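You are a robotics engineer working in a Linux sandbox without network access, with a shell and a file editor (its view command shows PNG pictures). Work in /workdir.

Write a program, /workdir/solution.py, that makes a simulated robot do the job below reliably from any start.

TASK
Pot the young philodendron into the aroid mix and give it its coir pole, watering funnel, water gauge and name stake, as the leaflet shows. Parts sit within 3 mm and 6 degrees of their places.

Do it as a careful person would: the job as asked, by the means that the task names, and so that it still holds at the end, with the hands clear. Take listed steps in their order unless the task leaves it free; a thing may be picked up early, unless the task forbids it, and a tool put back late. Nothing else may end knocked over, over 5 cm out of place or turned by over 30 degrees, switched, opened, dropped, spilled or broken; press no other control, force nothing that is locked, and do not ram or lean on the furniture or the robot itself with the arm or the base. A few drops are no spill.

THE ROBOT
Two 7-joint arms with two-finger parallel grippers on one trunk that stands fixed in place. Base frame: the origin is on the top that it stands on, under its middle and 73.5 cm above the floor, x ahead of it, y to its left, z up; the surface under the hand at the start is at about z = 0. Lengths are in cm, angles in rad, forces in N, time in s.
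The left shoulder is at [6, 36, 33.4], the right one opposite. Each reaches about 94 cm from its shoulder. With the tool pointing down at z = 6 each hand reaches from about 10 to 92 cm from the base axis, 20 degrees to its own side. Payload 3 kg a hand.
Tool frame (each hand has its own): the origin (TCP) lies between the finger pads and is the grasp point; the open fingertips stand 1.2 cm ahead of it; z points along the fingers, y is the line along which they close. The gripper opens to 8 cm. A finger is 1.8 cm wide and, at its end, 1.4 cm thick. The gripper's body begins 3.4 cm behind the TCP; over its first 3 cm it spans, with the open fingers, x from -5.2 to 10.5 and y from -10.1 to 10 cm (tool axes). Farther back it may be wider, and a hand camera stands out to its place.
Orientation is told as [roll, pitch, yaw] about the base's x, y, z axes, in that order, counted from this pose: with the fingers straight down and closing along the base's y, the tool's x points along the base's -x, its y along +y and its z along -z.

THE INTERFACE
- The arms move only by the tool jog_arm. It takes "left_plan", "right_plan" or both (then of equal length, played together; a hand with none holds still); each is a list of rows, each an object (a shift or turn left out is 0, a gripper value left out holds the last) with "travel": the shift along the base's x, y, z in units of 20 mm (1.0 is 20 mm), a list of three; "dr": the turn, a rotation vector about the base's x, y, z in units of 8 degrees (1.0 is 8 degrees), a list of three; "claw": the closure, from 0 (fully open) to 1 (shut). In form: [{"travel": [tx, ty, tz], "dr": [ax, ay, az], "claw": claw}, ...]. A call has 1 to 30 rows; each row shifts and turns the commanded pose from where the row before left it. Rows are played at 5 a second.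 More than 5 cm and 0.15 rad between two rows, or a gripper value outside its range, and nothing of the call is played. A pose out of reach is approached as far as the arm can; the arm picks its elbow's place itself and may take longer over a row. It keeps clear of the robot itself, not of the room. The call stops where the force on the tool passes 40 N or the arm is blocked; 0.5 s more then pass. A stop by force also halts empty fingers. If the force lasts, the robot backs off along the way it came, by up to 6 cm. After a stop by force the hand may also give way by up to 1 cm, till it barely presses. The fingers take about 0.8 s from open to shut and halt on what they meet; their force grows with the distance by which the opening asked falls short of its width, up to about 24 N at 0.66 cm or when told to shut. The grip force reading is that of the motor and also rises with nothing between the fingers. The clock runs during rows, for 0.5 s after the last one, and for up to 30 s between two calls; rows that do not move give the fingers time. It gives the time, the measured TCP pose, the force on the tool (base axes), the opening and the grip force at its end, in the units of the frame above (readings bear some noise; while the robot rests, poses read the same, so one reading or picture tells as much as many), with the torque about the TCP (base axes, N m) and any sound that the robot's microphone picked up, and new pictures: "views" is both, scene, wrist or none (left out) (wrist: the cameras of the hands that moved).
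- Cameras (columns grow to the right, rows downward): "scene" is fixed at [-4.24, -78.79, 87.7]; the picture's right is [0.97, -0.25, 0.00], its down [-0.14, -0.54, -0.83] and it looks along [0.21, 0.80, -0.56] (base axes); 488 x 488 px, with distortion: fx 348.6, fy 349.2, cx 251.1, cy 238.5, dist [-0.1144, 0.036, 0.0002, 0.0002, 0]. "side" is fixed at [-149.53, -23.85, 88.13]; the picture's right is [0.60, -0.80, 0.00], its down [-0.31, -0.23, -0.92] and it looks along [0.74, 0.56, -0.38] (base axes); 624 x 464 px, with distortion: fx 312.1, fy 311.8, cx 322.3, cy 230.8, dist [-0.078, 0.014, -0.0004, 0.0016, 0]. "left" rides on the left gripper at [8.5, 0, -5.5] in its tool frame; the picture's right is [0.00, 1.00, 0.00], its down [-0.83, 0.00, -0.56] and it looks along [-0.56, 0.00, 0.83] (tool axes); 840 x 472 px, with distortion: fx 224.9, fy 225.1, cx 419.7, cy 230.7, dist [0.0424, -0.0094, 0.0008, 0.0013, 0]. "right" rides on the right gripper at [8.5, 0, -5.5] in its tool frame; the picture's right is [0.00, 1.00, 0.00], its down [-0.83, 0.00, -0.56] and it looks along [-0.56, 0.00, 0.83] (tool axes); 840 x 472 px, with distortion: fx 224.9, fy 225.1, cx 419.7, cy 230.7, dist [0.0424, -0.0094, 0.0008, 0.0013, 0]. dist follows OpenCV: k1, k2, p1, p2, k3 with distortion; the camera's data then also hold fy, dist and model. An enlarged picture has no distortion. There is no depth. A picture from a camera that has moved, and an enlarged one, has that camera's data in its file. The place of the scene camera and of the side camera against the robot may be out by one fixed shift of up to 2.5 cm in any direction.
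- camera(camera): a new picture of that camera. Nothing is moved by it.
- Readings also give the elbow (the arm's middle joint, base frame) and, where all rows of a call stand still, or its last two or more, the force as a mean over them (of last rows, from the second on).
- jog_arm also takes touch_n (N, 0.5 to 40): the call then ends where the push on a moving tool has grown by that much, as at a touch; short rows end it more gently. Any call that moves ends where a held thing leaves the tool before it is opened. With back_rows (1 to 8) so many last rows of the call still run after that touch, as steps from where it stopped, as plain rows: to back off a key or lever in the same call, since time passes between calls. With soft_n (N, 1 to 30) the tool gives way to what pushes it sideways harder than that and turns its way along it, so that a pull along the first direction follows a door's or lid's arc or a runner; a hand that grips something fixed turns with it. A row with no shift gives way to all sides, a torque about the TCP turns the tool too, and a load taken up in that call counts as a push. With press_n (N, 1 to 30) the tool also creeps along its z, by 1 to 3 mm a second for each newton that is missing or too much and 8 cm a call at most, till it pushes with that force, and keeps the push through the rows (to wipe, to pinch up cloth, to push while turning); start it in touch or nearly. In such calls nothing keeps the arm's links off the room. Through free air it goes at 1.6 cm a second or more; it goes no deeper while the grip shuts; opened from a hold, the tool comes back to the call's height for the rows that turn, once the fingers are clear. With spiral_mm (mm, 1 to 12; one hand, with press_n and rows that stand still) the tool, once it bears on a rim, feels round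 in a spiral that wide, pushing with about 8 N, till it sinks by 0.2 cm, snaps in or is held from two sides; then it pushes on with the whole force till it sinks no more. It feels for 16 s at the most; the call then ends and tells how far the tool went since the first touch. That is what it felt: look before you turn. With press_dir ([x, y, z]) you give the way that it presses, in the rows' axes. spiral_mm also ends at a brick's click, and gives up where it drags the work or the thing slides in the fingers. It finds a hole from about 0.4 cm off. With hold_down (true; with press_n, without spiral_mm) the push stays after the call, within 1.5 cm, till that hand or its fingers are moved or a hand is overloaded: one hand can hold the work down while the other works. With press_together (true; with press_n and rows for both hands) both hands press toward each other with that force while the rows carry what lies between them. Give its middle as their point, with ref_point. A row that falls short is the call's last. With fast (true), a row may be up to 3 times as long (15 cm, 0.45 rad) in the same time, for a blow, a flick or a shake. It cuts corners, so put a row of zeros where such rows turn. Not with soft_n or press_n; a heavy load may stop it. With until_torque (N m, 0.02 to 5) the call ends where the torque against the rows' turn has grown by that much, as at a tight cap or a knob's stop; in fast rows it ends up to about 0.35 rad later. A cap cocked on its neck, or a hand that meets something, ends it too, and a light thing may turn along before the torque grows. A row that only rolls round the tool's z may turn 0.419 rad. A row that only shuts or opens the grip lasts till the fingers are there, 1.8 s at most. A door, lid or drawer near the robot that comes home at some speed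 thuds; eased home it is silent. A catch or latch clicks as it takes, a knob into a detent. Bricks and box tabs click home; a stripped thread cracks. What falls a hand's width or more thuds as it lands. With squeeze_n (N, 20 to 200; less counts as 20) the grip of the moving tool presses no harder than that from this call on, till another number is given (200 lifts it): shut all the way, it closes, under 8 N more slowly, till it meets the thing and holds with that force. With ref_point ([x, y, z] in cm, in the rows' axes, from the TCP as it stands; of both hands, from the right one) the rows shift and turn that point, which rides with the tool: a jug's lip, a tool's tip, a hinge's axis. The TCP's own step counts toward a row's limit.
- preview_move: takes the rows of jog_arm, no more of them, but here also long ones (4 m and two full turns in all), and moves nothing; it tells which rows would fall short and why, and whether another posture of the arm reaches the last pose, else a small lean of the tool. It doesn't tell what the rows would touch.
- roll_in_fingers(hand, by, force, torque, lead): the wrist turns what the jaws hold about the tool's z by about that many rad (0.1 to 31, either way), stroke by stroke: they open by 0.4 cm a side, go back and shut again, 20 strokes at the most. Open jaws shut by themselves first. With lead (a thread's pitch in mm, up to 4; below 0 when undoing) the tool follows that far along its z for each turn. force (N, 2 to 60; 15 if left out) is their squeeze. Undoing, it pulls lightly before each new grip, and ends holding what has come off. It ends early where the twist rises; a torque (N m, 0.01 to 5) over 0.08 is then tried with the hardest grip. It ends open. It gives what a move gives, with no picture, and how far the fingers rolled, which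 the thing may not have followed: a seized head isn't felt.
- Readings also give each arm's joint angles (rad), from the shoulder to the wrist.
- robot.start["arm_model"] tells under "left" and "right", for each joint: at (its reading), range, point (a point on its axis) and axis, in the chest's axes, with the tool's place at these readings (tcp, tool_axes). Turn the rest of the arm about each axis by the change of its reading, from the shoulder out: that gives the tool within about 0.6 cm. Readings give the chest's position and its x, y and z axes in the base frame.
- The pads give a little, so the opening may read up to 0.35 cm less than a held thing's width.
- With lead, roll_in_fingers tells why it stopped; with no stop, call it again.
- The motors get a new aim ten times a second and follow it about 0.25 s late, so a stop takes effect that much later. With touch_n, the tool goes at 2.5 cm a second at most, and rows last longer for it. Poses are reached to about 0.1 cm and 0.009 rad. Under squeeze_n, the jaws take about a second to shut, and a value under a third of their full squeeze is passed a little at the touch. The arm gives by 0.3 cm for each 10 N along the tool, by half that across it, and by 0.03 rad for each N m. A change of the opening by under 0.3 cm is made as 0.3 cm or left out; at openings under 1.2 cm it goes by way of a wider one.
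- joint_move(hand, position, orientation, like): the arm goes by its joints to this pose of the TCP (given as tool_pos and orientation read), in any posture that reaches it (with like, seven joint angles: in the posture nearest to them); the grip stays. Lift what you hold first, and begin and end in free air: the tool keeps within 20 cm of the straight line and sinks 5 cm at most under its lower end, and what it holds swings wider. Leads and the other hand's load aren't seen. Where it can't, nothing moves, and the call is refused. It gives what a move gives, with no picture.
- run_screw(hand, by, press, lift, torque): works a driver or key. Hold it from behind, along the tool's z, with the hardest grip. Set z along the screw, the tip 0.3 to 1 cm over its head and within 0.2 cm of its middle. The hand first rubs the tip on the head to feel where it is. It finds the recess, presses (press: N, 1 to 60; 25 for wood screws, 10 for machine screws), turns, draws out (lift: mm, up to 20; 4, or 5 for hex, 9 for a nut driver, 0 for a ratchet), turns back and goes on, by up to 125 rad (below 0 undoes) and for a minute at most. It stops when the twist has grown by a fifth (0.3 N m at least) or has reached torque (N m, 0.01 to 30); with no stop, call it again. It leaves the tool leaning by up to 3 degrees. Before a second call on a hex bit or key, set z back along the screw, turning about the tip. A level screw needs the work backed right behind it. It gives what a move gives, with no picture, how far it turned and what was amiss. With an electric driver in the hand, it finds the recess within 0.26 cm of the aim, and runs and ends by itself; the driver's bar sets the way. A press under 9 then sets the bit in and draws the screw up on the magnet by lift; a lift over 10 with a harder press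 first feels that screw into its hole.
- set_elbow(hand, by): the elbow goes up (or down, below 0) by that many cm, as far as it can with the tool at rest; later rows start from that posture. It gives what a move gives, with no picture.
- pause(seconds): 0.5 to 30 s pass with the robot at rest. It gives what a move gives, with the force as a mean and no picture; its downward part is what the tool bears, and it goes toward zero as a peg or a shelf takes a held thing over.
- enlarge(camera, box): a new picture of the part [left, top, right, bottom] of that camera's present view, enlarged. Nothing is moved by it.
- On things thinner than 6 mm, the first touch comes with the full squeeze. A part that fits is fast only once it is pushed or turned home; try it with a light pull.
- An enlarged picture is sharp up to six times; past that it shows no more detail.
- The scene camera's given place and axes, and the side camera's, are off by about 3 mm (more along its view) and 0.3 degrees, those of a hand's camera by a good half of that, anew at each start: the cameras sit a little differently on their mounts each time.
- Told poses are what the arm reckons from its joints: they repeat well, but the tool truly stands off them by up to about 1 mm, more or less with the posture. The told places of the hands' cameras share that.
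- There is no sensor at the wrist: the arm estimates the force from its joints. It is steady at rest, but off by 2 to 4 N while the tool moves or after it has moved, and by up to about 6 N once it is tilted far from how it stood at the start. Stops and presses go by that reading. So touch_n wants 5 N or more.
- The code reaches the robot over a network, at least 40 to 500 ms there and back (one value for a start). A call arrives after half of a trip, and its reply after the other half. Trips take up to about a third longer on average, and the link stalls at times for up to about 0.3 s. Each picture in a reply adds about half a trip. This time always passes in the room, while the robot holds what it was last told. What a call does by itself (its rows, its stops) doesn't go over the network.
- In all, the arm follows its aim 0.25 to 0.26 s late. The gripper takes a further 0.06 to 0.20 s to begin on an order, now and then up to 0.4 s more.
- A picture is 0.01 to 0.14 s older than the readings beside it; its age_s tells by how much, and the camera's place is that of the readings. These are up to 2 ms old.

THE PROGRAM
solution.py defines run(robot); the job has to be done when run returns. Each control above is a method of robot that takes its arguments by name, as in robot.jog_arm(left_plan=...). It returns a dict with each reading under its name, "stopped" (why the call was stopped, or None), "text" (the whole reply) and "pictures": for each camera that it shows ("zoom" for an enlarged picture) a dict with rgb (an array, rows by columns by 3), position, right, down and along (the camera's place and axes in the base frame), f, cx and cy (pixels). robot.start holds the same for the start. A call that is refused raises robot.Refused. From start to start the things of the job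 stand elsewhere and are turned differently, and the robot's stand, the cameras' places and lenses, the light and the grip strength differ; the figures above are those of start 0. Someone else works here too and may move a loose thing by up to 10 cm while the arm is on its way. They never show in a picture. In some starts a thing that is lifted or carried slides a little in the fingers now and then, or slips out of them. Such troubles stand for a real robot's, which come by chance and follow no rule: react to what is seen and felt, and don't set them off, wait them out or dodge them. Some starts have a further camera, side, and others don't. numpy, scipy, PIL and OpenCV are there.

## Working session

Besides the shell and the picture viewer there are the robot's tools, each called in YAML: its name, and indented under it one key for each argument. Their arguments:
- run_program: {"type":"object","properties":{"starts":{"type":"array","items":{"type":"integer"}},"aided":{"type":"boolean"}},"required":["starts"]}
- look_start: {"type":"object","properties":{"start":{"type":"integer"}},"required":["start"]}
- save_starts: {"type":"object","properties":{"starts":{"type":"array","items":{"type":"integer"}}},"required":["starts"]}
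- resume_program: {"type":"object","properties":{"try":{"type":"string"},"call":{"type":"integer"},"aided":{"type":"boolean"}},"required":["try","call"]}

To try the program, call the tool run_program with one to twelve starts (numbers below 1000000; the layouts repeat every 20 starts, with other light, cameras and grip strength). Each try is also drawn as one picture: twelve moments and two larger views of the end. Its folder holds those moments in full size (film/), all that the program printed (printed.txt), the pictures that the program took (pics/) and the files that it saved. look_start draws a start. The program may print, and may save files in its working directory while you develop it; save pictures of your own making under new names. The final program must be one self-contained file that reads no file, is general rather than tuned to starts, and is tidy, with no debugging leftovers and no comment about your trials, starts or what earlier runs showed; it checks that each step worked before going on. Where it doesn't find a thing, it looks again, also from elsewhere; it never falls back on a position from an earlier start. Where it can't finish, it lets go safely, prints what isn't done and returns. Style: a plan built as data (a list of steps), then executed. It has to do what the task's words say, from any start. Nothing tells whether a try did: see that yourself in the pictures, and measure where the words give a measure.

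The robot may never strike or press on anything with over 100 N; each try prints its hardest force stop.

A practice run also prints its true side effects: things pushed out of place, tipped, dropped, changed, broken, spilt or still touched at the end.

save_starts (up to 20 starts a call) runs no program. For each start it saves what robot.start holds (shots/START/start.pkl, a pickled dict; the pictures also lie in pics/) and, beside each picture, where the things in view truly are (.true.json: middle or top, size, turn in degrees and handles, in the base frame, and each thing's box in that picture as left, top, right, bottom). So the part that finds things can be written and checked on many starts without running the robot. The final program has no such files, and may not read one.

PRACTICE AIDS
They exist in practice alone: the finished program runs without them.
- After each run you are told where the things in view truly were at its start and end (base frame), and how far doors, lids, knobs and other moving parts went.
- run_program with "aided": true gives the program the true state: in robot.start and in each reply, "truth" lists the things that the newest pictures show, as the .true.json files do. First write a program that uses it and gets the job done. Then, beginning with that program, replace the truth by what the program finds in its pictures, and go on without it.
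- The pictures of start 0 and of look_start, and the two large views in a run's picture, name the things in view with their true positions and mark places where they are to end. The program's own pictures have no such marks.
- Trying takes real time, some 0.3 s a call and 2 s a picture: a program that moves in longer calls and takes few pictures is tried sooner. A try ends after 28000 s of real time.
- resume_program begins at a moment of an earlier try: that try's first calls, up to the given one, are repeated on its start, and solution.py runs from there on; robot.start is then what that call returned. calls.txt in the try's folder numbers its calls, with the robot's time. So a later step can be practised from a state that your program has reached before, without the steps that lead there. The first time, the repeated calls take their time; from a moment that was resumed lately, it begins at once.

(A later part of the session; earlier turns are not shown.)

```bash
cd /workdir; cat dev/src/4_hand.py
```

```text
# ---------------------------------------------------------------- the arms

class Arm:
    """Kinematics of one arm, for judging stances before going there."""

    LEAST_WRIST_BEND = 0.2

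    def __init__(self, model, chest):
        self.rest = np.array(model['at'])
        self.limits = np.array(model['range'])
        self.limits[5, 0] = max(self.limits[5, 0], self.LEAST_WRIST_BEND)
        self.points = moved(chest, np.array(model['point']))
        self.axes = np.array(model['axis']) @ chest[:3, :3].T
        tool = np.eye(4)
        tool[:3, :3] = np.array(model['tool_axes']).T
        tool[:3, 3] = model['tcp']
        self.tool = chest @ tool
        roll_sense = -np.sign(self.axes[6] @ self.tool[:3, 2])
        self.middle_yaw = roll_sense * self.limits[6].mean()

    def stances(self, poses, lean=0.0):
        """The stances of tool poses, each with the yaw that the wrist can take."""
        angles = Rotation.from_matrix((poses @ FINGERS_DOWN)[:, :3, :3]).as_euler('xyz')
        out = poses[:, :3, 3] - self.points[0]
        angles[:, 2] = wrapped(angles[:, 2], np.arctan2(out[:, 1], out[:, 0]) + self.middle_yaw + lean)
        return np.c_[poses[:, :3, 3], angles]

    def stance(self, tool, near):
        """The stance of a tool pose, with the wrist the same way round as in another stance."""
        stance = self.stances(tool[None])[0]
        stance[5] = wrapped(stance[5], near[5])
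        return stance

    def chain(self, joints):
        frame = np.tile(np.eye(4), (len(joints), 1, 1))
        points, axes = [], []
        for point, axis, turn in zip(self.points, self.axes, (joints - self.rest).T):
            points.append(frame[:, :3, :3] @ point + frame[:, :3, 3])
            axes.append(frame[:, :3, :3] @ axis)
            step = np.tile(np.eye(4), (len(joints), 1, 1))
            step[:, :3, :3] = Rotation.from_rotvec(np.outer(turn, axis)).as_matrix()
            step[:, :3, 3] = point - step[:, :3, :3] @ point
            frame = frame @ step
        return np.stack(points, 1), np.stack(axes, 1), frame @ self.tool

    def solve(self, stances):
        """The joints' places at each stance, and the least room left to a joint's limit."""
        first = self.stances(self.tool[None])
        joints = np.tile(self.rest, (len(stances), 1))
        ease = np.array([1, 1, 1, 0, 1, 0, 0]) * 0.3
        for share in np.minimum(1, np.arange(1, 19) / 10):
            goal = tool_poses(first + share * (stances - first))
            points, axes, tool = self.chain(joints)
            turn = Rotation.from_matrix(goal[:, :3, :3] @ tool[:, :3, :3].swapaxes(1, 2)).as_rotvec()
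            error = np.c_[(goal - tool)[:, :3, 3] / 30, turn]
            jacobian = np.concatenate([np.cross(axes, tool[:, None, :3, 3] - points) / 30, axes], 2)
            pull = (self.rest - joints) * ease
            wanted = error - np.einsum('nj,nji->ni', pull, jacobian)
            normal = jacobian.swapaxes(1, 2) @ jacobian + 1e-3 * np.eye(6)
            joints = joints + pull + (jacobian @ np.linalg.solve(normal, wanted[..., None]))[..., 0]
        room = np.minimum(joints - self.limits[:, 0], self.limits[:, 1] - joints).min(1)
        return points, np.where(np.linalg.norm(error, axis=1) < 0.02, room, -1.0)


def hand_boxes(opening):
    """The gripper as boxes in the tool's frame: fingers first."""
    boxes = []
    for side in (-1, 1):
        for inner, outer, back, front in ((0, 1.4, -0.5, 1.2), (0.9, 3.0, -3.4, -0.5)):
            low, high = sorted(side * (opening / 2 + y) for y in (inner, outer))
            boxes.append(((-0.9, low, back), (0.9, high, front)))
    return boxes + [((-2.1, -10.2, -10.3), (2.1, 10.2, -3.4)), ((-5.2, -1.6, -8.3), (-2.1, 1.6, -4.4)),
                    ((6.8, -1.6, -7.8), (10.5, 1.6, -3.8)), ((2.1, -1.2, -12.0), (8.5, 1.2, -7.8)),
                    ((-3.0, -9.5, -14.0), (3.0, 9.5, -12.0))]


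def rows_along(path):
    """The rows of jog_arm that lead through some stances."""
    tools = tool_poses(path)
    turns = Rotation.from_matrix(tools[1:, :3, :3] @ tools[:-1, :3, :3].swapaxes(1, 2)).as_rotvec()
    return [{'travel': (shift / 2).tolist(), 'dr': (turn / (8 * DEG)).tolist()}
            for shift, turn in zip(np.diff(path[:, :3], axis=0), turns)]


class Hand:
    """One gripper with its arm and its camera."""

    PAD_FACE = np.array([(0.84, 0, 1.09), (0.84, 0.946, 1.09), (0.84, 0.946, -0.42), (0.84, 0, -0.42)])
    SQUEEZE = 20
    FARTHEST_ACROSS = 42
    OTHER_ARM_RADIUS, MAST_RADIUS = 13, 1

    def __init__(self, robot, side):
        self.robot, self.side = robot, side
        self.reading = robot.start
        chest = np.eye(4)
        chest[:3, :3] = np.array(robot.start['chest axes']).T
        chest[:3, 3] = robot.start['chest position']
        self.arm = Arm(robot.start['arm_model'][side], chest)
        self.yaw = self.arm.stances(self.arm.tool[None])[0, 5]
        self.outward = 1 if side == 'left' else -1
        self.wide = robot.start['pictures'].get(side) or robot.camera(camera=side)['pictures'][side]
        self.lens = inverse(self.tool) @ camera_pose(self.wide)
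        self.calibrated = False
        self.board_colour = np.log((120, 125, 105))
        self.load = self.as_taken = self.grasp = None
        self.out_of_reach = []

    @property
    def stance(self):
        stance = np.r_[self.reading[self.side + '_tool_pos'], self.reading[self.side + '_orientation']]
        stance[5] = wrapped(stance[5], self.yaw)
        return stance

    @property
    def tool(self):
        return tool_poses(self.stance)[0]

    @property
    def width(self):
        return self.reading[self.side + '_gripper_width']

    @property
    def is_empty(self):
        return self.width < 0.2

    def balls(self, stances, opening):
        """Centres and radii of balls that cover hand and forearm, and the room in the joints and to the robot."""
        tools = tool_poses(stances)
        skin = np.concatenate([lattice(low, high, 1.7) for low, high in hand_boxes(opening)])
        flange = np.array([(0, 0, z) for z in (-16.0, -19.0, -22.0)])
        joints, room = self.arm.solve(stances)
        links = [tools[:, :3, 3] - 20.7 * tools[:, :3, 2], joints[:, 5], joints[:, 3]]
        wrist = [links[0] + t * (links[1] - links[0]) for t in (0.5, 1)]
        forearm = [links[1] + t * (links[2] - links[1]) for t in np.linspace(0.1, 1, 8)]
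        centres = np.concatenate([moved(tools, np.r_[skin, flange]), np.stack(wrist + forearm, 1)], 1)
        radii = np.r_[np.where(skin[:, 2] < -3, 0.1, 0), np.full(3, 5.2), np.full(10, 7.0)]
        gaps = [self.FARTHEST_ACROSS + self.outward * centres[..., 1],
                np.linalg.norm(centres[..., :2] - self.arm.points[0, :2] * (1, -1), axis=2) - self.OTHER_ARM_RADIUS,
                np.linalg.norm(centres[..., :2], axis=2) - self.MAST_RADIUS]
        for stance in self.out_of_reach:
            room[(np.abs(stances - stance) < (5, 5, 99, 0.4, 0.4, 0.4)).all(1)] = -1
        return centres, radii, np.minimum(room, (np.min(gaps, 0) - radii).min(1) / 20)

    def can_follow(self, stances):
        """Whether the arm could go through some stances, from where it is."""
        corners = np.array([self.stance, *stances])
        turns = np.abs(np.diff(corners[:, 3:], axis=0)).sum(1)
        counts = 1 + (turns / max(0.15, turns.sum() / (29 - len(stances)))).astype(int)
        path = [np.linspace(a, b, count, endpoint=False) for a, b, count in zip(corners, corners[1:], counts)]
        reply = self.robot.preview_move(**{self.side + '_plan': rows_along(np.vstack([*path, corners[-1]]))})
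        return 'fall short' not in reply['text']

    def unwind(self, goal):
        """Rises as far as the arm can, and goes by its joints to a stance in the posture that it began with."""
        self.glide(raised(self.stance, 20))
        self.reading = self.robot.joint_move(hand=self.side, position=goal[:3].tolist(), orientation=goal[3:].tolist(),
                                             like=self.arm.rest.tolist())
        self.yaw = goal[5]

    def jog(self, rows, **options):
        self.reading = self.robot.jog_arm(**{self.side + '_plan': rows}, **options)
        return self.reading['stopped']

    def glide(self, goal, pace=None, **options):
        """A straight move that starts and ends softly; gives the reason if it was stopped."""
        pace = pace or (2.2 if self.load else 3.2)
        start = self.stance
        change = goal - start
        count = max(np.linalg.norm(change[:3]) / pace, np.abs(change[3:]).sum() / 0.11)
        shares = np.minimum(1.0, 0.4 * np.arange(1, math.ceil(count) + 3))
        shares = np.cumsum(np.r_[0, np.minimum(shares, shares[::-1])]) if count > 1 else np.arange(2)
        path = start + np.outer(shares / shares[-1], change)
        rows = rows_along(path)
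        for first in range(0, len(rows), 30):
            stopped = self.jog(rows[first:first + 30], **options)
            self.yaw = path[min(first + 15, len(rows)), 5]
            self.yaw = self.stance[5]
            if stopped:
                return stopped
        if gulf(goal, self.stance) > 0.8:
            self.out_of_reach.append(goal)
            return 'it fell short of its goal'
        return None

    def move(self, goal, pace=None, **options):
        """A straight move that has to arrive."""
        stopped = gulf(goal, self.stance) > 0.03 and self.glide(goal, pace, **options)
        if stopped:
            raise Trouble(f'the {self.side} hand was stopped: {stopped}')

    def stir(self, radius=0.14, sink=0.25):
        """Two small circles while sinking a little, which ease a load past the edge of its hole."""
        turn = np.linspace(0, 2 * math.tau, 17)
        circles = np.c_[radius * np.cos(turn), radius * np.sin(turn), -sink * np.minimum(1, turn / 8)]
        steps = np.diff([(0, 0, 0), *circles, (0, 0, -sink)], axis=0)
        self.jog([{'travel': (step / 2).tolist()} for step in steps], touch_n=12)

    def settle(self):
        self.reading = self.robot.pause(seconds=0.5)

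    def open(self, width):
        if abs(self.width - width) > 0.2:
            self.jog([{'claw': float(np.clip(1 - width / 8, 0, 1))}] * 2)

    def grip(self, thing, grasp):
        """Shuts the fingers on a thing, which they bring to their middle."""
        at = inverse(self.tool) @ thing.at
        self.jog([{'claw': 1.0}] * 4, squeeze_n=self.SQUEEZE)
        at[1, 3] -= moved(at, np.array([grasp.grip.point]))[0, 1]
        self.as_taken = pose(yaw=-grasp.grip.twist * DEG) @ at
        self.load, self.grasp = Thing(thing.shape, self.as_taken), grasp
        self.check_load()

    def release(self, opening):
        self.open(opening)
        self.load = None

    def loads(self):
        return [Thing(self.load.shape, self.tool @ self.load.at)] if self.load else []

    def check_load(self):
        if self.is_empty:
            self.load = None
            raise Trouble('the fingers are empty')

    def see_load(self):
        """Looks how the load now sits between the fingers, and gives how far it has slid down."""
        view = self.look(self.loads()[0].points)
        support, at = locate_held(view, self.load.shape, self.load.at, self.grasp.grip.width)
        if support > 0.3:
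            self.load.at = at if apart(at, self.as_taken) > self.load.shape.blur else self.as_taken
        return Thing(self.load.shape, self.tool @ self.as_taken).middle[2] - self.loads()[0].middle[2]

    def frame(self, points):
        """The box in the camera's picture that takes in some points given in the tool's axes."""
        seen = moved(inverse(self.lens), points)
        flat = seen[:, :2] / np.maximum(seen[:, 2:], 0.5)
        out = np.minimum((flat ** 2).sum(1, keepdims=True), 5)
        k1, k2 = self.wide.get('dist', (0, 0))[:2]
        size = np.array(self.wide['rgb'].shape[1::-1])
        pixels = flat * (1 + k1 * out + k2 * out ** 2) * self.wide['f'] + (self.wide['cx'], self.wide['cy'])
        low, high = np.clip(pixels.min(0), 0, size) - 10, np.clip(pixels.max(0), 0, size) + 10
        half = np.maximum((high - low) / 2, (70, 40))
        half = np.minimum(np.maximum(half, half[::-1] * (1.3, 0.56)), size * (0.36, 0.5))
        middle = np.clip((low + high) / 2, half, size - half)
        return [int(value) for value in (*(middle - half), *(middle + half))]

    def look(self, points):
        """A picture, taken at rest and enlarged on some points."""
        self.settle()
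        box = self.frame(moved(inverse(self.tool), points))
        return View(self.robot.enlarge(camera=self.side, box=box)['pictures']['zoom'], self)

    def calibrate(self):
        """Finds how the camera truly sits by the edges of the finger pads."""
        self.open(6.0)
        face = self.PAD_FACE + (0, self.width / 2, 0)
        pads = Shape('pads', [Piece('pad', face * (1, side, 1), None) for side in (-1, 1)])
        view = self.look(moved(self.tool, pads.points * 1.1))
        view.hidden[:] = 0
        for side in (-1, 1):
            bumps = lattice((0.8, -0.4, -1), (0.9, 0.4, 1.6), 9) + (0, side * self.width / 2, 0)
            fill(view.hidden, view.pixels(moved(inverse(self.lens), bumps)), 1)
        fits = [fit_edges(view, pads, lambda values: inverse(self.lens @ nudge(values)), (*guess, 0, 0, 0),
                          [0.2] * 3 + [0.003] * 3, reach=0.4) for guess in itertools.product((0, -0.35, 0.35), repeat=3)]
        best = max(fits, key=lambda fit: fit.support)
        if best.support > 0.72:
            self.lens, self.calibrated = self.lens @ nudge(best.values), True
```

```bash
cd /workdir; cat dev/src/5_bench.py dev/src/6_scout.py
```

```text
# ---------------------------------------------------------------- keeping clear

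Grasp = namedtuple('Grasp', 'cost grip hold pick place')

# A move: the thing, the hand that takes it, the grasp, and the seat that it is put on.
Move = namedtuple('Move', 'thing hand grasp seat')

HOVER = 6.0
TURNS = np.radians((0, 45, -45, 90, -90, 135, -135, 180))


def holds(thing, grip, floor):
    """A grip's tool poses in the thing's axes, by pitch and heading, and the cost of each.

    They are raised as far as the fingertips need to stay off the floor.
    """
    liked, least, most = grip.pitches
    pitches = np.arange(least, most + 1, 5)
    poses = np.array([[pose(*grip.point, 0, pitch * DEG, yaw * DEG) @ FINGERS_DOWN @ pose(z=-grip.ahead)
                       for yaw in grip.headings] for pitch in pitches])
    for row in poses:
        steepest = min(thing.at @ row, key=lambda tool: tool[2, 2])
        tips = moved(steepest, np.array([(-0.9, 0, 1.2), (0.9, 0, 1.2)]))
        row[:] = row @ pose(*steepest[2, :3] * max(0, floor + 0.05 - tips[:, 2].min()))
    cost = np.zeros(poses.shape[:2]) + np.abs(pitches - liked)[:, None] / 8
    points = moved(inverse(poses), thing.shape.skin()[::1 if thing.fallen else 2])
    for opening, back in [(grip.width + 0.3, 0)] + [(grip.opening, back) for back in (0, 1.5, 3, 4.5)]:
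        for low, high in hand_boxes(opening):
            cost[((points + (0, 0, back) > low) & (points + (0, 0, back) < high)).all(-1).any(-1)] = np.inf
    return poses, cost


class Bench:
    """What stands where, and which ways are free."""

    NEAREST_EASEL = 18.3

    def __init__(self):
        self.board = self.leaflet = None
        self.fitted = {}
        self.loose = []

    @property
    def planter(self):
        return self.fitted['planter']

    @property
    def level(self):
        return self.board.at[2, 3]

    def on_board(self, points, margin=0.0):
        return (np.abs((points - self.board.at[:3, 3]) @ self.board.at[:3, :2]) < BOARD.points[-1, :2] - margin).all(-1)

    def floor(self, points):
        return self.level - BOARD_THICKNESS * ~self.on_board(points)

    def top(self):
        """Points all over the board or, till that is found, over the top in front of the robot."""
        at = self.board.at if self.board else pose(33, yaw=90 * DEG)
        return moved(at, lattice(BOARD.points[0], BOARD.points[-1], 2.0))

    def things(self):
        return [*self.fitted.values(), *self.loose]

    def shift(self, thing, at):
        """Gives a thing a new pose; what is seated on it goes along."""
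        change, thing.at = at @ inverse(thing.at), at
        for other in self.things():
            if other.seat and other.seat.base is thing:
                self.shift(other, change @ other.at)

    def remove(self, thing):
        self.loose = [other for other in self.loose if other is not thing]
        self.fitted = {name: other for name, other in self.fitted.items() if other is not thing}

    def on_top(self, at):
        """A pose on the board or the table, as a seat."""
        return Seat(self.board, inverse(self.board.at) @ at, 0.0)

    def stops(self, thing, ways):
        """Seats in the open where a thing can be put down, turned in one of some ways, to be taken anew."""
        spots = moved(self.board.at, np.mgrid[-36:37:3, -7:3:3, :1].reshape(3, -1).T)
        others = np.concatenate([other.columns() for other in self.things() if other is not thing])
        room = (np.linalg.norm(spots[:, None, :2] - others[:, :2], axis=2) - others[:, 3]).min(1)
        merit = np.minimum(room, 11) - 0.12 * np.linalg.norm(spots - thing.middle, axis=1)
        places = []
        for _ in range(3):
            places.append(spots[merit.argmax()])
            merit[np.linalg.norm(spots - places[-1], axis=1) < 9] = -np.inf
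        return [self.on_top(grounded(thing.shape, pose(*(place - Thing(thing.shape, at).middle)) @ at, self.level))
                for at in ways for place in places]

    def stands(self, thing):
        """Stops that leave a thing standing or, if it is upside down, at least on its side.

        A thing may be let go at a lean from which it rocks to there by itself.
        """
        shape = thing.shape
        if shape is STAKE:
            return [Seat(holder, IN_HOLDER @ pose(yaw=turn), HOLDER_DEPTH) for holder in self.loose
                    for turn in (0, math.pi) if holder.shape is HOLDER and thing.fallen]
        if thing.fallen and not shape.rocks:
            return []
        if tilt(thing.at) > 150 * DEG:
            return self.stops(thing, [pose(pitch=112 * DEG, yaw=turn) for turn in TURNS])
        return self.stops(thing, [pose(yaw=turn) @ tipped(shape, thing.at, lean * DEG)
                                  for lean in sorted({0, shape.rocks * thing.fallen})
                                  for turn in (TURNS if lean or not shape.is_round else [0])])

    def beds(self, thing):
        """Stops that leave a lying thing as it lies, but turned."""
        return self.stops(thing, [pose(yaw=turn) @ thing.at for turn in TURNS if tilt(thing.at) < 150 * DEG])

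    def easel_gaps(self, points):
        """How far points are from the leaflet's easel; till its ends have been seen, it runs all along the board."""
        at = self.leaflet.at if self.leaflet else self.board.at @ pose(y=self.NEAREST_EASEL, z=-BOARD_THICKNESS)
        along, behind, up = np.moveaxis(moved(inverse(at), points), -1, 0)
        slope = up * math.cos(LEAFLET_SLOPE) - behind * math.sin(LEAFLET_SLOPE)
        beside = np.abs(along) - LEAFLET.points[-1, 0] if self.leaflet else -np.inf
        return np.maximum(np.maximum(slope, up - LEAFLET.points[-1, 2]), beside) - 0.5

    def clearance(self, centres, radii, skip=None, ample=3.0):
        """For each row of balls, the least gap to the things and the easel, or else what counts as ample."""
        if not self.board:
            return (centres[..., 2] - radii).min(1) - LEAFLET.points[-1, 2]
        gaps = np.minimum(self.easel_gaps(centres) - radii, ample)
        x, y, z = np.moveaxis(centres, -1, 0)
        for thing in self.things():
            if thing is not skip:
                columns = thing.columns()
                middle = columns.mean(0)
                extent = (np.linalg.norm(columns[:, :2] - middle[:2], axis=1) + columns[:, 3]).max() + radii + ample
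                near = (z < columns[:, 2].max() + radii + ample) & ((x - middle[0]) ** 2 + (y - middle[1]) ** 2 < extent ** 2)
                offsets = (centres[near][:, None] - columns[:, :3]).astype(np.float32)
                out = np.maximum(np.hypot(offsets[..., 0], offsets[..., 1]) - columns[:, 3].astype(np.float32), 0)
                reach = np.hypot(out, np.maximum(offsets[..., 2], 0)).min(1)
                gaps[near] = np.minimum(gaps[near], reach - radii[near.nonzero()[1]])
        return gaps.min(1)

    def strain(self, hand, stances, opening, skip=None):
        """How tight each stance is: 0 with room all round, infinite where it can't be taken."""
        centres, radii, room = hand.balls(stances, opening)
        gap = self.clearance(centres, radii, skip)
        low = (centres[..., 2] - radii - self.floor(centres)).min(1)
        tight = (3 - gap) ** 2 + 20 * np.maximum(0, 0.9 - gap) ** 2 + 100 * np.maximum(0, 0.25 - room) ** 2
        return np.where((gap > 0.1) & (low > 0.03) & (room > 0.03), tight, np.inf)

    def judge(self, hand, tools, cost, opening, skip):
        """The stance for each tool pose, by the better way round for the wrist, and its strain.

        The hand has to be able to come to the stance along its fingers, and to rise from it.
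        """
        poses = tools.reshape(-1, 4, 4)
        slant = np.abs(poses[:, 2, 1])
        worthwhile = (-poses[:, 2, 2] > math.cos(76 * DEG)) & (slant < 0.5) & np.isfinite(cost.ravel())
        poses = np.where(worthwhile[:, None, None], poses, FINGERS_DOWN)
        stances = hand.arm.stances(poses)
        strains = np.full(len(poses), np.inf)
        for lean in (0, 35 * DEG, -35 * DEG):
            other = hand.arm.stances(poses, lean)
            rows = np.flatnonzero(worthwhile & ((np.abs(other[:, 5] - stances[:, 5]) > 1) | (lean == 0)))
            if len(rows):
                strain = self.strain(hand, other[rows], opening, skip)
                for back, up in ((HOVER, 0), (HOVER / 2, 0), (HOVER / 2, 6)):
                    live = np.flatnonzero(np.isfinite(strain))
                    way = raised(backed(other[rows[live]], back), up)
                    strain[live[np.isinf(self.strain(hand, way, opening, skip))]] = np.inf
                better = rows[strain < strains[rows]]
                stances[better], strains[rows] = other[better], np.minimum(strain, strains[rows])
        return stances.reshape(*cost.shape, 6), (strains + 12 * slant).reshape(cost.shape)

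    def picks(self, hand, thing):
        """For each grip: its tool poses in the thing's axes, and the stance and cost of taking the thing so."""
        picks = []
        for rank, grip in enumerate(thing.shape.rescues if thing.fallen else thing.shape.grips):
            poses, cost = holds(thing, grip, self.floor(thing.middle))
            stances, strain = self.judge(hand, thing.at @ poses, cost, grip.opening, thing)
            picks.append((grip, poses, stances, cost + strain + 6 * rank))
        return picks

    def grasp(self, hand, thing, picks, seat):
        """The best of the picks that also lets the hand put the thing on a seat, or None."""
        options = []
        for grip, poses, takes, at_take in picks:
            usable = np.isfinite(at_take).any(1, keepdims=True) if thing.shape.is_round else np.isfinite(at_take)
            if not usable.any():
                continue
            usable = np.where(usable, np.zeros(at_take.shape), np.inf)
            places, at_place = self.judge(hand, seat.at @ poses, usable, grip.release, thing)
            swing = np.abs(takes[:, :, None, 5] - places[:, None, :, 5])
            total = at_take[:, :, None] + (at_place + 0.1 * np.abs(places[..., 5]))[:, None] + 0.3 * swing
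            if not thing.shape.is_round:
                total += np.where(np.eye(len(grip.headings)), 0, np.inf)
            for p, i, j in np.argwhere(np.isfinite(total)):
                options.append(Grasp(total[p, i, j], grip, poses[p, i], takes[p, i], places[p, j]))
        return min(options, key=lambda option: option.cost, default=None)

    def moves(self, hands, things, seats):
        """For each seat that one of some things can be taken to, the best move there."""
        picks = functools.cache(self.picks)
        for seat in seats:
            options = [(0.1 * apart(thing.at, seat.at) + 8 * (hand.outward * (thing.middle - self.planter.middle)[1] < 0),
                        thing, hand) for thing in things for hand in hands]
            best, least = None, np.inf
            for bother, thing, hand in sorted(options, key=lambda option: option[0]):
                grasp = bother + 2 < least and self.grasp(hand, thing, picks(hand, thing), seat)
                if grasp and bother + grasp.cost < least:
                    best, least = Move(thing, hand, grasp, seat), bother + grasp.cost
            if best:
                yield best

    def next_move(self, hands, things, seat):
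        """The best move towards a seat: straight there, or to a stop from which the thing gets further; or None."""
        def leads_on(move):
            shape, at = move.thing.shape, move.seat.at
            rest = min([0] + [angle * DEG for _, angle in shape.falls], key=lambda angle: abs(angle - tilt(at)))
            bench, thing = copy.copy(self), Thing(shape, grounded(shape, tipped(shape, at, rest), self.level))
            bench.remove(move.thing)
            return any(bench.moves(hands, [thing], bench.stands(thing) * thing.fallen + [seat]))

        def to_stops(seats, things):
            return (move for thing in things for move in self.moves(hands, [thing], seats(thing)))

        fallen = [thing for thing in things if thing.fallen]
        return next(itertools.chain(
            self.moves(hands, [thing for thing in things if not thing.fallen], [seat]),
            filter(leads_on, to_stops(self.stands, things)),
            self.moves(hands, [thing for thing in fallen if not thing.shape.is_soft], [seat]),
            to_stops(self.stands, fallen),
            filter(leads_on, to_stops(self.beds, fallen)),
        ), None)

    def slides(self, thing):
        """Bearings, with a first and a last point for the fingertips, that push a thing to where a hand has room."""
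        columns = thing.columns()
        balls, radii = np.c_[columns[:, :2], columns[:, 2] - columns[:, 3]], columns[:, 3]
        middle = np.average(balls, 0, radii ** 3)
        floor = self.floor(middle)
        across = np.cross(thing.at[:3, 2], (0, 0, 1))
        hand = middle + np.outer(np.arange(-9, 10, 3), across) + (0, 0, 3)
        skin = moved(thing.at, thing.shape.skin()) - middle
        options = []
        for bearing in heading(thing.at) + np.radians(ANY_HEADING):
            way = np.array([math.cos(bearing), math.sin(bearing), 0])
            shifts = np.arange(21)[:, None] * way
            ends = middle + shifts
            room = self.clearance(balls + shifts[:, None], radii, thing, ample=9)
            free = (room > min(room[0], 0.5) - 0.4) & (self.floor(ends + 3 * way) == floor) & self.on_board(ends, -9)
            room += 2 * self.clearance(hand + shifts[:, None], np.full(len(hand), 2.0), thing, ample=4)
            room -= np.linalg.norm(np.maximum(0, np.abs(moved(inverse(self.board.at), ends)[:, :2] + (0, 2)) - (36, 4)), axis=1)
            gain = (room - room[0]) * np.minimum.accumulate(free) - 0.1 * np.arange(len(room))
            front = (skin @ way)[np.linalg.norm(np.cross(skin, way), axis=1) < 1.5].min(initial=0)
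            start = middle + way * (((balls - middle) @ way - radii).min() - 2.2)
            rolling = thing.shape.is_round * abs(way @ across)
            if gain.max() > 0.5:
                options.append((gain.max() * (1 - 0.6 * rolling), (bearing, start, ends[gain.argmax()] + way * (front - 1.2))))
        return [option for _, option in by_score(options)]

    def shove(self, hands, thing):
        """The hand, with its first and last stance, whose shut fingertips best push a thing into the open, or None."""
        for bearing, start, end in self.slides(thing):
            line = np.linspace(start, end, 4)
            line[:, 2] = max(self.floor(line + aside).max() for aside in lattice((-2, -2, 0), (2, 2, 0), 9)) + 1.6
            lifts = (0, 0.6 * (start[2] - self.floor(thing.middle)))
            ways = np.array(list(itertools.product(lifts, np.radians(range(-60, 61, 20)), np.radians(range(0, 360, 30)))))
            tools = np.array([pose(*line[0] + (0, 0, lift), 0, pitch, bearing + turn) for lift, pitch, turn in ways])
            awkward = 2 * ways[:, 0] + np.abs(ways[:, 1]) + 3 * np.abs(np.sin(2 * ways[:, 2]))
            best, least = None, np.inf
            for hand in hands:
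                stances, cost = self.judge(hand, tools @ FINGERS_DOWN, awkward, 0, None)
                for step in line[1:] - line[0]:
                    live = np.isfinite(cost)
                    cost[live] += self.strain(hand, stances[live] + (*step, 0, 0, 0), 0, thing) / 3
                i = (cost + awkward).argmin()
                if cost[i] + awkward[i] < least:
                    best, least = (hand, stances[i], stances[i] + (*end - start, 0, 0, 0)), cost[i] + awkward[i]
            if best:
                return best
        return None

    def routes(self, hand, goal):
        """Lists of stances that lead to a free height, across and on to a goal; those with room in the joints first."""
        start = hand.stance
        between = (start + goal) / 2
        out = np.r_[between[:2] - hand.arm.points[0, :2], 0, 0, 0, 0]
        out /= np.linalg.norm(out)
        upright = between * (1, 1, 1, 0, 0, 1)
        vias = between, upright, between + 8 * out, upright + 8 * out, upright + 16 * out, upright - 8 * out
        tight = []
        for via, height in itertools.product(vias, sorted((start[2], goal[2]), reverse=True)):
            across = np.r_[np.linspace(start, via, 13), np.linspace(via, goal, 13)[1:]]
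            across[:, 2] = height
            across[:, 2] += self.headroom(hand, across)
            route = [across[0], *[across[12]] * (via is not between), across[-1], goal]
            room = hand.balls(across, hand.width)[2].min()
            if room > 0.04:
                yield route
            else:
                tight.append((room, route))
        yield from (route for _, route in by_score(tight))

    def headroom(self, hand, stances):
        """How much higher a row of stances has to be to pass over everything, with the hand's load."""
        centres, radii, _ = hand.balls(stances, hand.width)
        if hand.load:
            carried = moved(tool_poses(stances) @ hand.load.at, hand.load.shape.points[::3])
            centres, radii = np.concatenate([centres, carried], 1), np.r_[radii, np.full(carried.shape[1], 0.7)]
        last, wanted = len(stances) - 1, None
        for extra in np.arange(0, 40, 1.5):
            gaps = self.clearance(centres + (0, 0, extra), radii)
            if self.board:
                gaps = np.minimum(gaps, (centres[..., 2] + extra - radii).min(1) - self.level)
            if wanted is None:
                wanted = np.clip(np.interp(range(last + 1), (0, 3, last - 3, last), (gaps[0], 2.5, 2.5, gaps[-1])), 1, 2.5)
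            if (gaps > wanted - 0.01).all():
                break
        return extra


# ---------------------------------------------------------------- finding the things

SURE_NEAR, SURE_AFAR, BEYOND_DOUBT = 0.17, 0.235, 0.36
LOOSE_SHAPES = (PLANT, POLE, FUNNEL, REST, HOLDER, GAUGE)


def doubt(shift=0.4, height=0.03, lean=0.0, turn=0.1):
    """How far a pose may be out, along and about the base's axes."""
    return shift, shift, height, lean, lean, turn


def usual_doubt(thing):
    if thing.shape is PLANTER or thing.shape is HOLDER:
        return doubt(turn=0.03)
    if thing.is_sunk:
        return doubt(0.15, turn=0.05)
    return doubt(height=0.2, lean=0.1) if thing.fallen and thing.shape.is_soft else doubt()


def confirm(view, shape, at, spread, reach=0.35):
    """Refines a pose and gives it with a measure of how sure it is that the shape is there."""
    support, at = locate(view, shape, at, spread, reach)
    return support * math.sqrt(max(0, view.match(shape, at, 0.1)[0])), at


def stake_in(view, holder):
    """How sure it is that the stake stands in its holder, where it may lean to either side."""
    return max(confirm(view, STAKE.above(HOLDER_DEPTH), holder.at @ IN_HOLDER @ pose(roll=lean),
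                       doubt(0.1, lean=0.04, turn=0.03))[0] for lean in (0, -0.05, 0.05))


class Scout:
    """Takes the hands about, one at a time, and keeps the bench's record true by their cameras.

    Places are for the left hand and mirrored for the right; stations are counted from the planter.
    """

    PARKED = (38, 56, 38)
    OVERVIEWS = ((46, 8, 36), (54, 24, 40), (36, 24, 40))
    SEARCH_STATIONS = ((17, 23, 31), (0, 33, 30), (22, 12, 38), (-6, 16, 38))
    REVIEW_STATIONS = ((5, 20, 44), (14, 16, 44), (0, 28, 40))

    def __init__(self, robot):
        self.hands = [Hand(robot, side) for side in ('left', 'right')]
        self.bench = Bench()
        self.stations = deque(self.SEARCH_STATIONS)

    def follow(self, hand, goal):
        """Takes a hand to a goal by the first route that its arm can follow, and tells whether there was one."""
        route = next(filter(hand.can_follow, self.bench.routes(hand, goal)), [])
        for stance in route:
            hand.move(stance)
        return bool(route)

    def park(self, hand):
        goal = np.r_[np.multiply(self.PARKED, (1, hand.outward, 1)), 0, 0, 0]
        if gulf(goal, hand.stance) > 1 and not self.follow(hand, goal):
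            hand.unwind(goal)

    def travel(self, hand, goal):
        for other in self.hands:
            if other is not hand:
                self.park(other)
        if not self.follow(hand, goal):
            self.park(hand)
            if not self.follow(hand, goal):
                hand.out_of_reach.append(goal)
                raise Trouble(f'the {hand.side} hand finds no way there')

    def look(self, hand, points):
        view = hand.look(points)
        view.cover(self.bench.fitted.values()).learn_board_colour(self.bench.top())
        return view

    def look_down(self, hand, place, area):
        """A picture of an area from a place, with the camera looking straight down."""
        stance = np.r_[place, 0, math.acos(hand.lens[2, 2]), 0]
        while self.bench.board and self.bench.strain(hand, stance[None], 8)[0] > 0.5 and stance[2] < 50:
            stance = raised(stance, 3)
        self.travel(hand, stance)
        if not hand.calibrated:
            hand.calibrate()
        hand.open(8)
        return self.look(hand, area)

    def overviews(self, hands):
        """Pictures of the whole bench."""
        for x, y, z in self.OVERVIEWS:
            for hand in hands:
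                with contextlib.suppress(Trouble):
                    yield self.look_down(hand, (x, y * hand.outward, z), lattice((10, -70, 0), (70, 70, 0), 99))

    def round_trip(self, stations, hands, area):
        """Pictures from stations round the planter; area(hand) gives the points to take in."""
        for ahead, aside, height in stations:
            for hand in hands:
                x, y = self.bench.planter.at[:2, 3]
                with contextlib.suppress(Trouble):
                    yield self.look_down(hand, (x + ahead, y + aside * hand.outward, height), area(hand))

    def find_planter(self):
        bench = self.bench
        for view in self.overviews(self.hands):
            for spot in view.spots(*PLANTER.mark, BOARD_THICKNESS)[:4]:
                at = next(search(view, PLANTER, spot, BOARD_THICKNESS))[1]
                sure, at = confirm(view, PLANTER, at, doubt())
                if sure > SURE_NEAR:
                    bench.shift(bench.fitted.setdefault('planter', Thing(PLANTER, at)), at)
                    if not bench.board:
                        at = view.match(BOARD, at, 6.0)[1]
                        bench.board = Thing(BOARD, locate(view, BOARD, at, doubt(1.0, 0, turn=0.25), 1.5)[1])
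                    self.take_stock(view)
                    return
        raise Hopeless('the planter was not found')

    def find_leaflet(self, view):
        """Places the leaflet behind the board, if a picture shows a corner of its foot."""
        guesses = [self.bench.board.at @ pose(aside, 19.5, -BOARD_THICKNESS) for aside in range(-12, 13, 2)]
        sure, at = by_score(confirm(view, LEAFLET, guess, doubt(1.5, 0, turn=0.05), 1.5) for guess in guesses)[0]
        if sure > SURE_AFAR and view.shows(moved(at, LEAFLET.points[::2] * (1.1, 1, 1))):
            self.bench.leaflet = Thing(LEAFLET, at)

    def identify(self, view, shape, spot, fallen):
        """How sure it is that a shape stands, or lies, at a spot of a picture, and its pose there."""
        trials = by_score(search(view, shape, spot, self.bench.level, fallen))
        if not self.bench.on_board(Thing(shape, trials[0][1]).middle):
            trials = search(view, shape, spot, self.bench.level - BOARD_THICKNESS, fallen)
        sure, at = by_score(confirm(view, shape, at, usual_doubt(Thing(shape, at))) if score > 0.16 else (0.0, at)
                            for score, at in trials)[0]
        if fallen:
            return sure - 0.04, at
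        if shape.falls and SURE_AFAR < sure < BEYOND_DOUBT:
            return by_score([(sure, at), self.identify(view, shape, spot, True)])[0]
        return sure, at

    def spot(self, view, shape, fallen=False):
        """The things of a shape that a picture shows on the bench, standing or fallen."""
        bench, found = self.bench, []
        for spot in view.spots(*shape.mark, bench.level)[:8]:
            point = view.ray(spot, bench.level + 2)
            if bench.on_board(point, -14 if shape.grips else 1) and view.shows(point[None]):
                sure, at = self.identify(view, shape, spot, fallen)
                thing = Thing(shape, at)
                if sure > SURE_AFAR and (not thing.fallen or view.shows(thing.points) > 0.75):
                    found.append(thing)
                    view = view.cover([thing])
        return found

    def take_stock(self, view, wanted=None):
        """Brings the list of loose things up to date, and gives those of the wanted shape that show."""
        def missing(shape, things):
            there = sum(thing.shape is shape for thing in [*things, *bench.fitted.values()])
            return there < max(1, sum(step.shape is shape for step in PLAN))

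        bench, seen = self.bench, []
        view = view.cover([Thing(PLANTER_TOP, bench.planter.at)] + [part for part in bench.fitted.values() if part.seat])
        if not bench.leaflet:
            self.find_leaflet(view)
        for shape in LOOSE_SHAPES:
            seen += self.spot(view.cover(seen), shape) if missing(shape, seen) else []
        for holder in [thing for thing in seen if thing.shape is HOLDER and missing(STAKE, seen)]:
            if holder.at[:3, 0] @ bench.board.at[:3, 0] < 0:
                holder.at = holder.at @ pose(yaw=math.pi)
            if stake_in(view, holder) > SURE_AFAR:
                seen.append(Thing(STAKE, holder.at @ IN_HOLDER, Seat(holder, IN_HOLDER, HOLDER_DEPTH)))
        if wanted and missing(wanted, seen):
            seen += self.spot(view.cover(seen), wanted, fallen=True)
        view = view.cover(seen)
        hidden = [old for old in bench.loose if view.shows(old.points) < 0.7 or not old.shape.grips]
        bench.loose = list(seen)
        for old in hidden:
            if missing(old.shape, bench.loose) and all(apart(old.at, new.at) > 3 for new in seen if new.shape is old.shape):
                bench.loose.append(old)
        return [thing for thing in seen if thing.shape is wanted]

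    def find(self, shape):
        """Loose things of a shape, freshly seen; it looks first on the side where one last was."""
        def own_side(hand):
            return lattice((-18, -2, 0), (25, 48, 0), 99) * (1, hand.outward, 1) + middle * (1, 1, 0)

        middle = self.bench.planter.middle
        last = [thing.middle[1] - middle[1] for thing in self.bench.loose if thing.shape is shape]
        hands = sorted(self.hands, key=lambda hand: -hand.outward * np.mean(last) if last else abs(hand.stance[1]))
        for view in self.round_trip(self.stations, hands, own_side):
            found = self.take_stock(view, shape)
            if found:
                return found
        raise Hopeless(f'no {shape.name} was found')

    def recognise(self, view, thing, spread=None):
        """Corrects a thing's pose by a picture, and tells whether it is there."""
        shape, eye = thing.showing, view.camera[:3, 3]
        others = [other for other in self.bench.things() if other.is_sunk and other is not thing]
        view = view.cover([other for other in others if other.hides(thing, eye)] + view.hand.loads())
        guesses = [thing.seat.at, thing.at] if thing.is_sunk else [thing.at, view.match(shape, thing.at, 1.2)[1]]
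        guesses += [thing.at @ pose(yaw=turn) for turn in (-0.1, 0.1, -0.2, 0.2) if thing.shape is PLANT]
        sure, at = 0.0, thing.at
        for guess in guesses:
            trial = confirm(view, shape, guess, spread or usual_doubt(thing))
            sure, at = trial if trial[0] > sure + 0.02 else (sure, at)
        if sure > SURE_NEAR:
            self.bench.shift(thing, at)
        return sure > SURE_NEAR

    def sight(self, hand, thing, spread=None):
        """Looks at a thing from where the hand is. What stands in the holder is placed by that."""
        if thing.is_sunk and thing.seat.base.shape is HOLDER:
            holder = thing.seat.base
            view = self.look(hand, np.r_[thing.points, holder.points])
            return self.recognise(view, holder) and stake_in(view, holder) > SURE_NEAR
        return self.recognise(self.look(hand, moved(thing.at, thing.showing.points)), thing, spread)

    def review(self, parts):
        """Looks from all sides till some parts have been seen on their seats, and forgets those that aren't.

        A part that bears another one counts as seen with it.
        """
        def area(_):
            return np.concatenate([thing.points for thing in self.bench.fitted.values()])

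        for view in self.round_trip(self.REVIEW_STATIONS, sorted(self.hands, key=lambda h: abs(h.stance[1])), area):
            if not self.recognise(view, self.bench.planter):
                self.find_planter()
                continue
            for part in parts[::-1]:
                if part in parts and self.recognise(view, part, doubt(0.2, 0.05, 0.01, 0.05)):
                    while part in parts:
                        parts.remove(part)
                        part = part.seat.base
            if not parts:
                return
        for part in parts:
            self.bench.remove(part)
```

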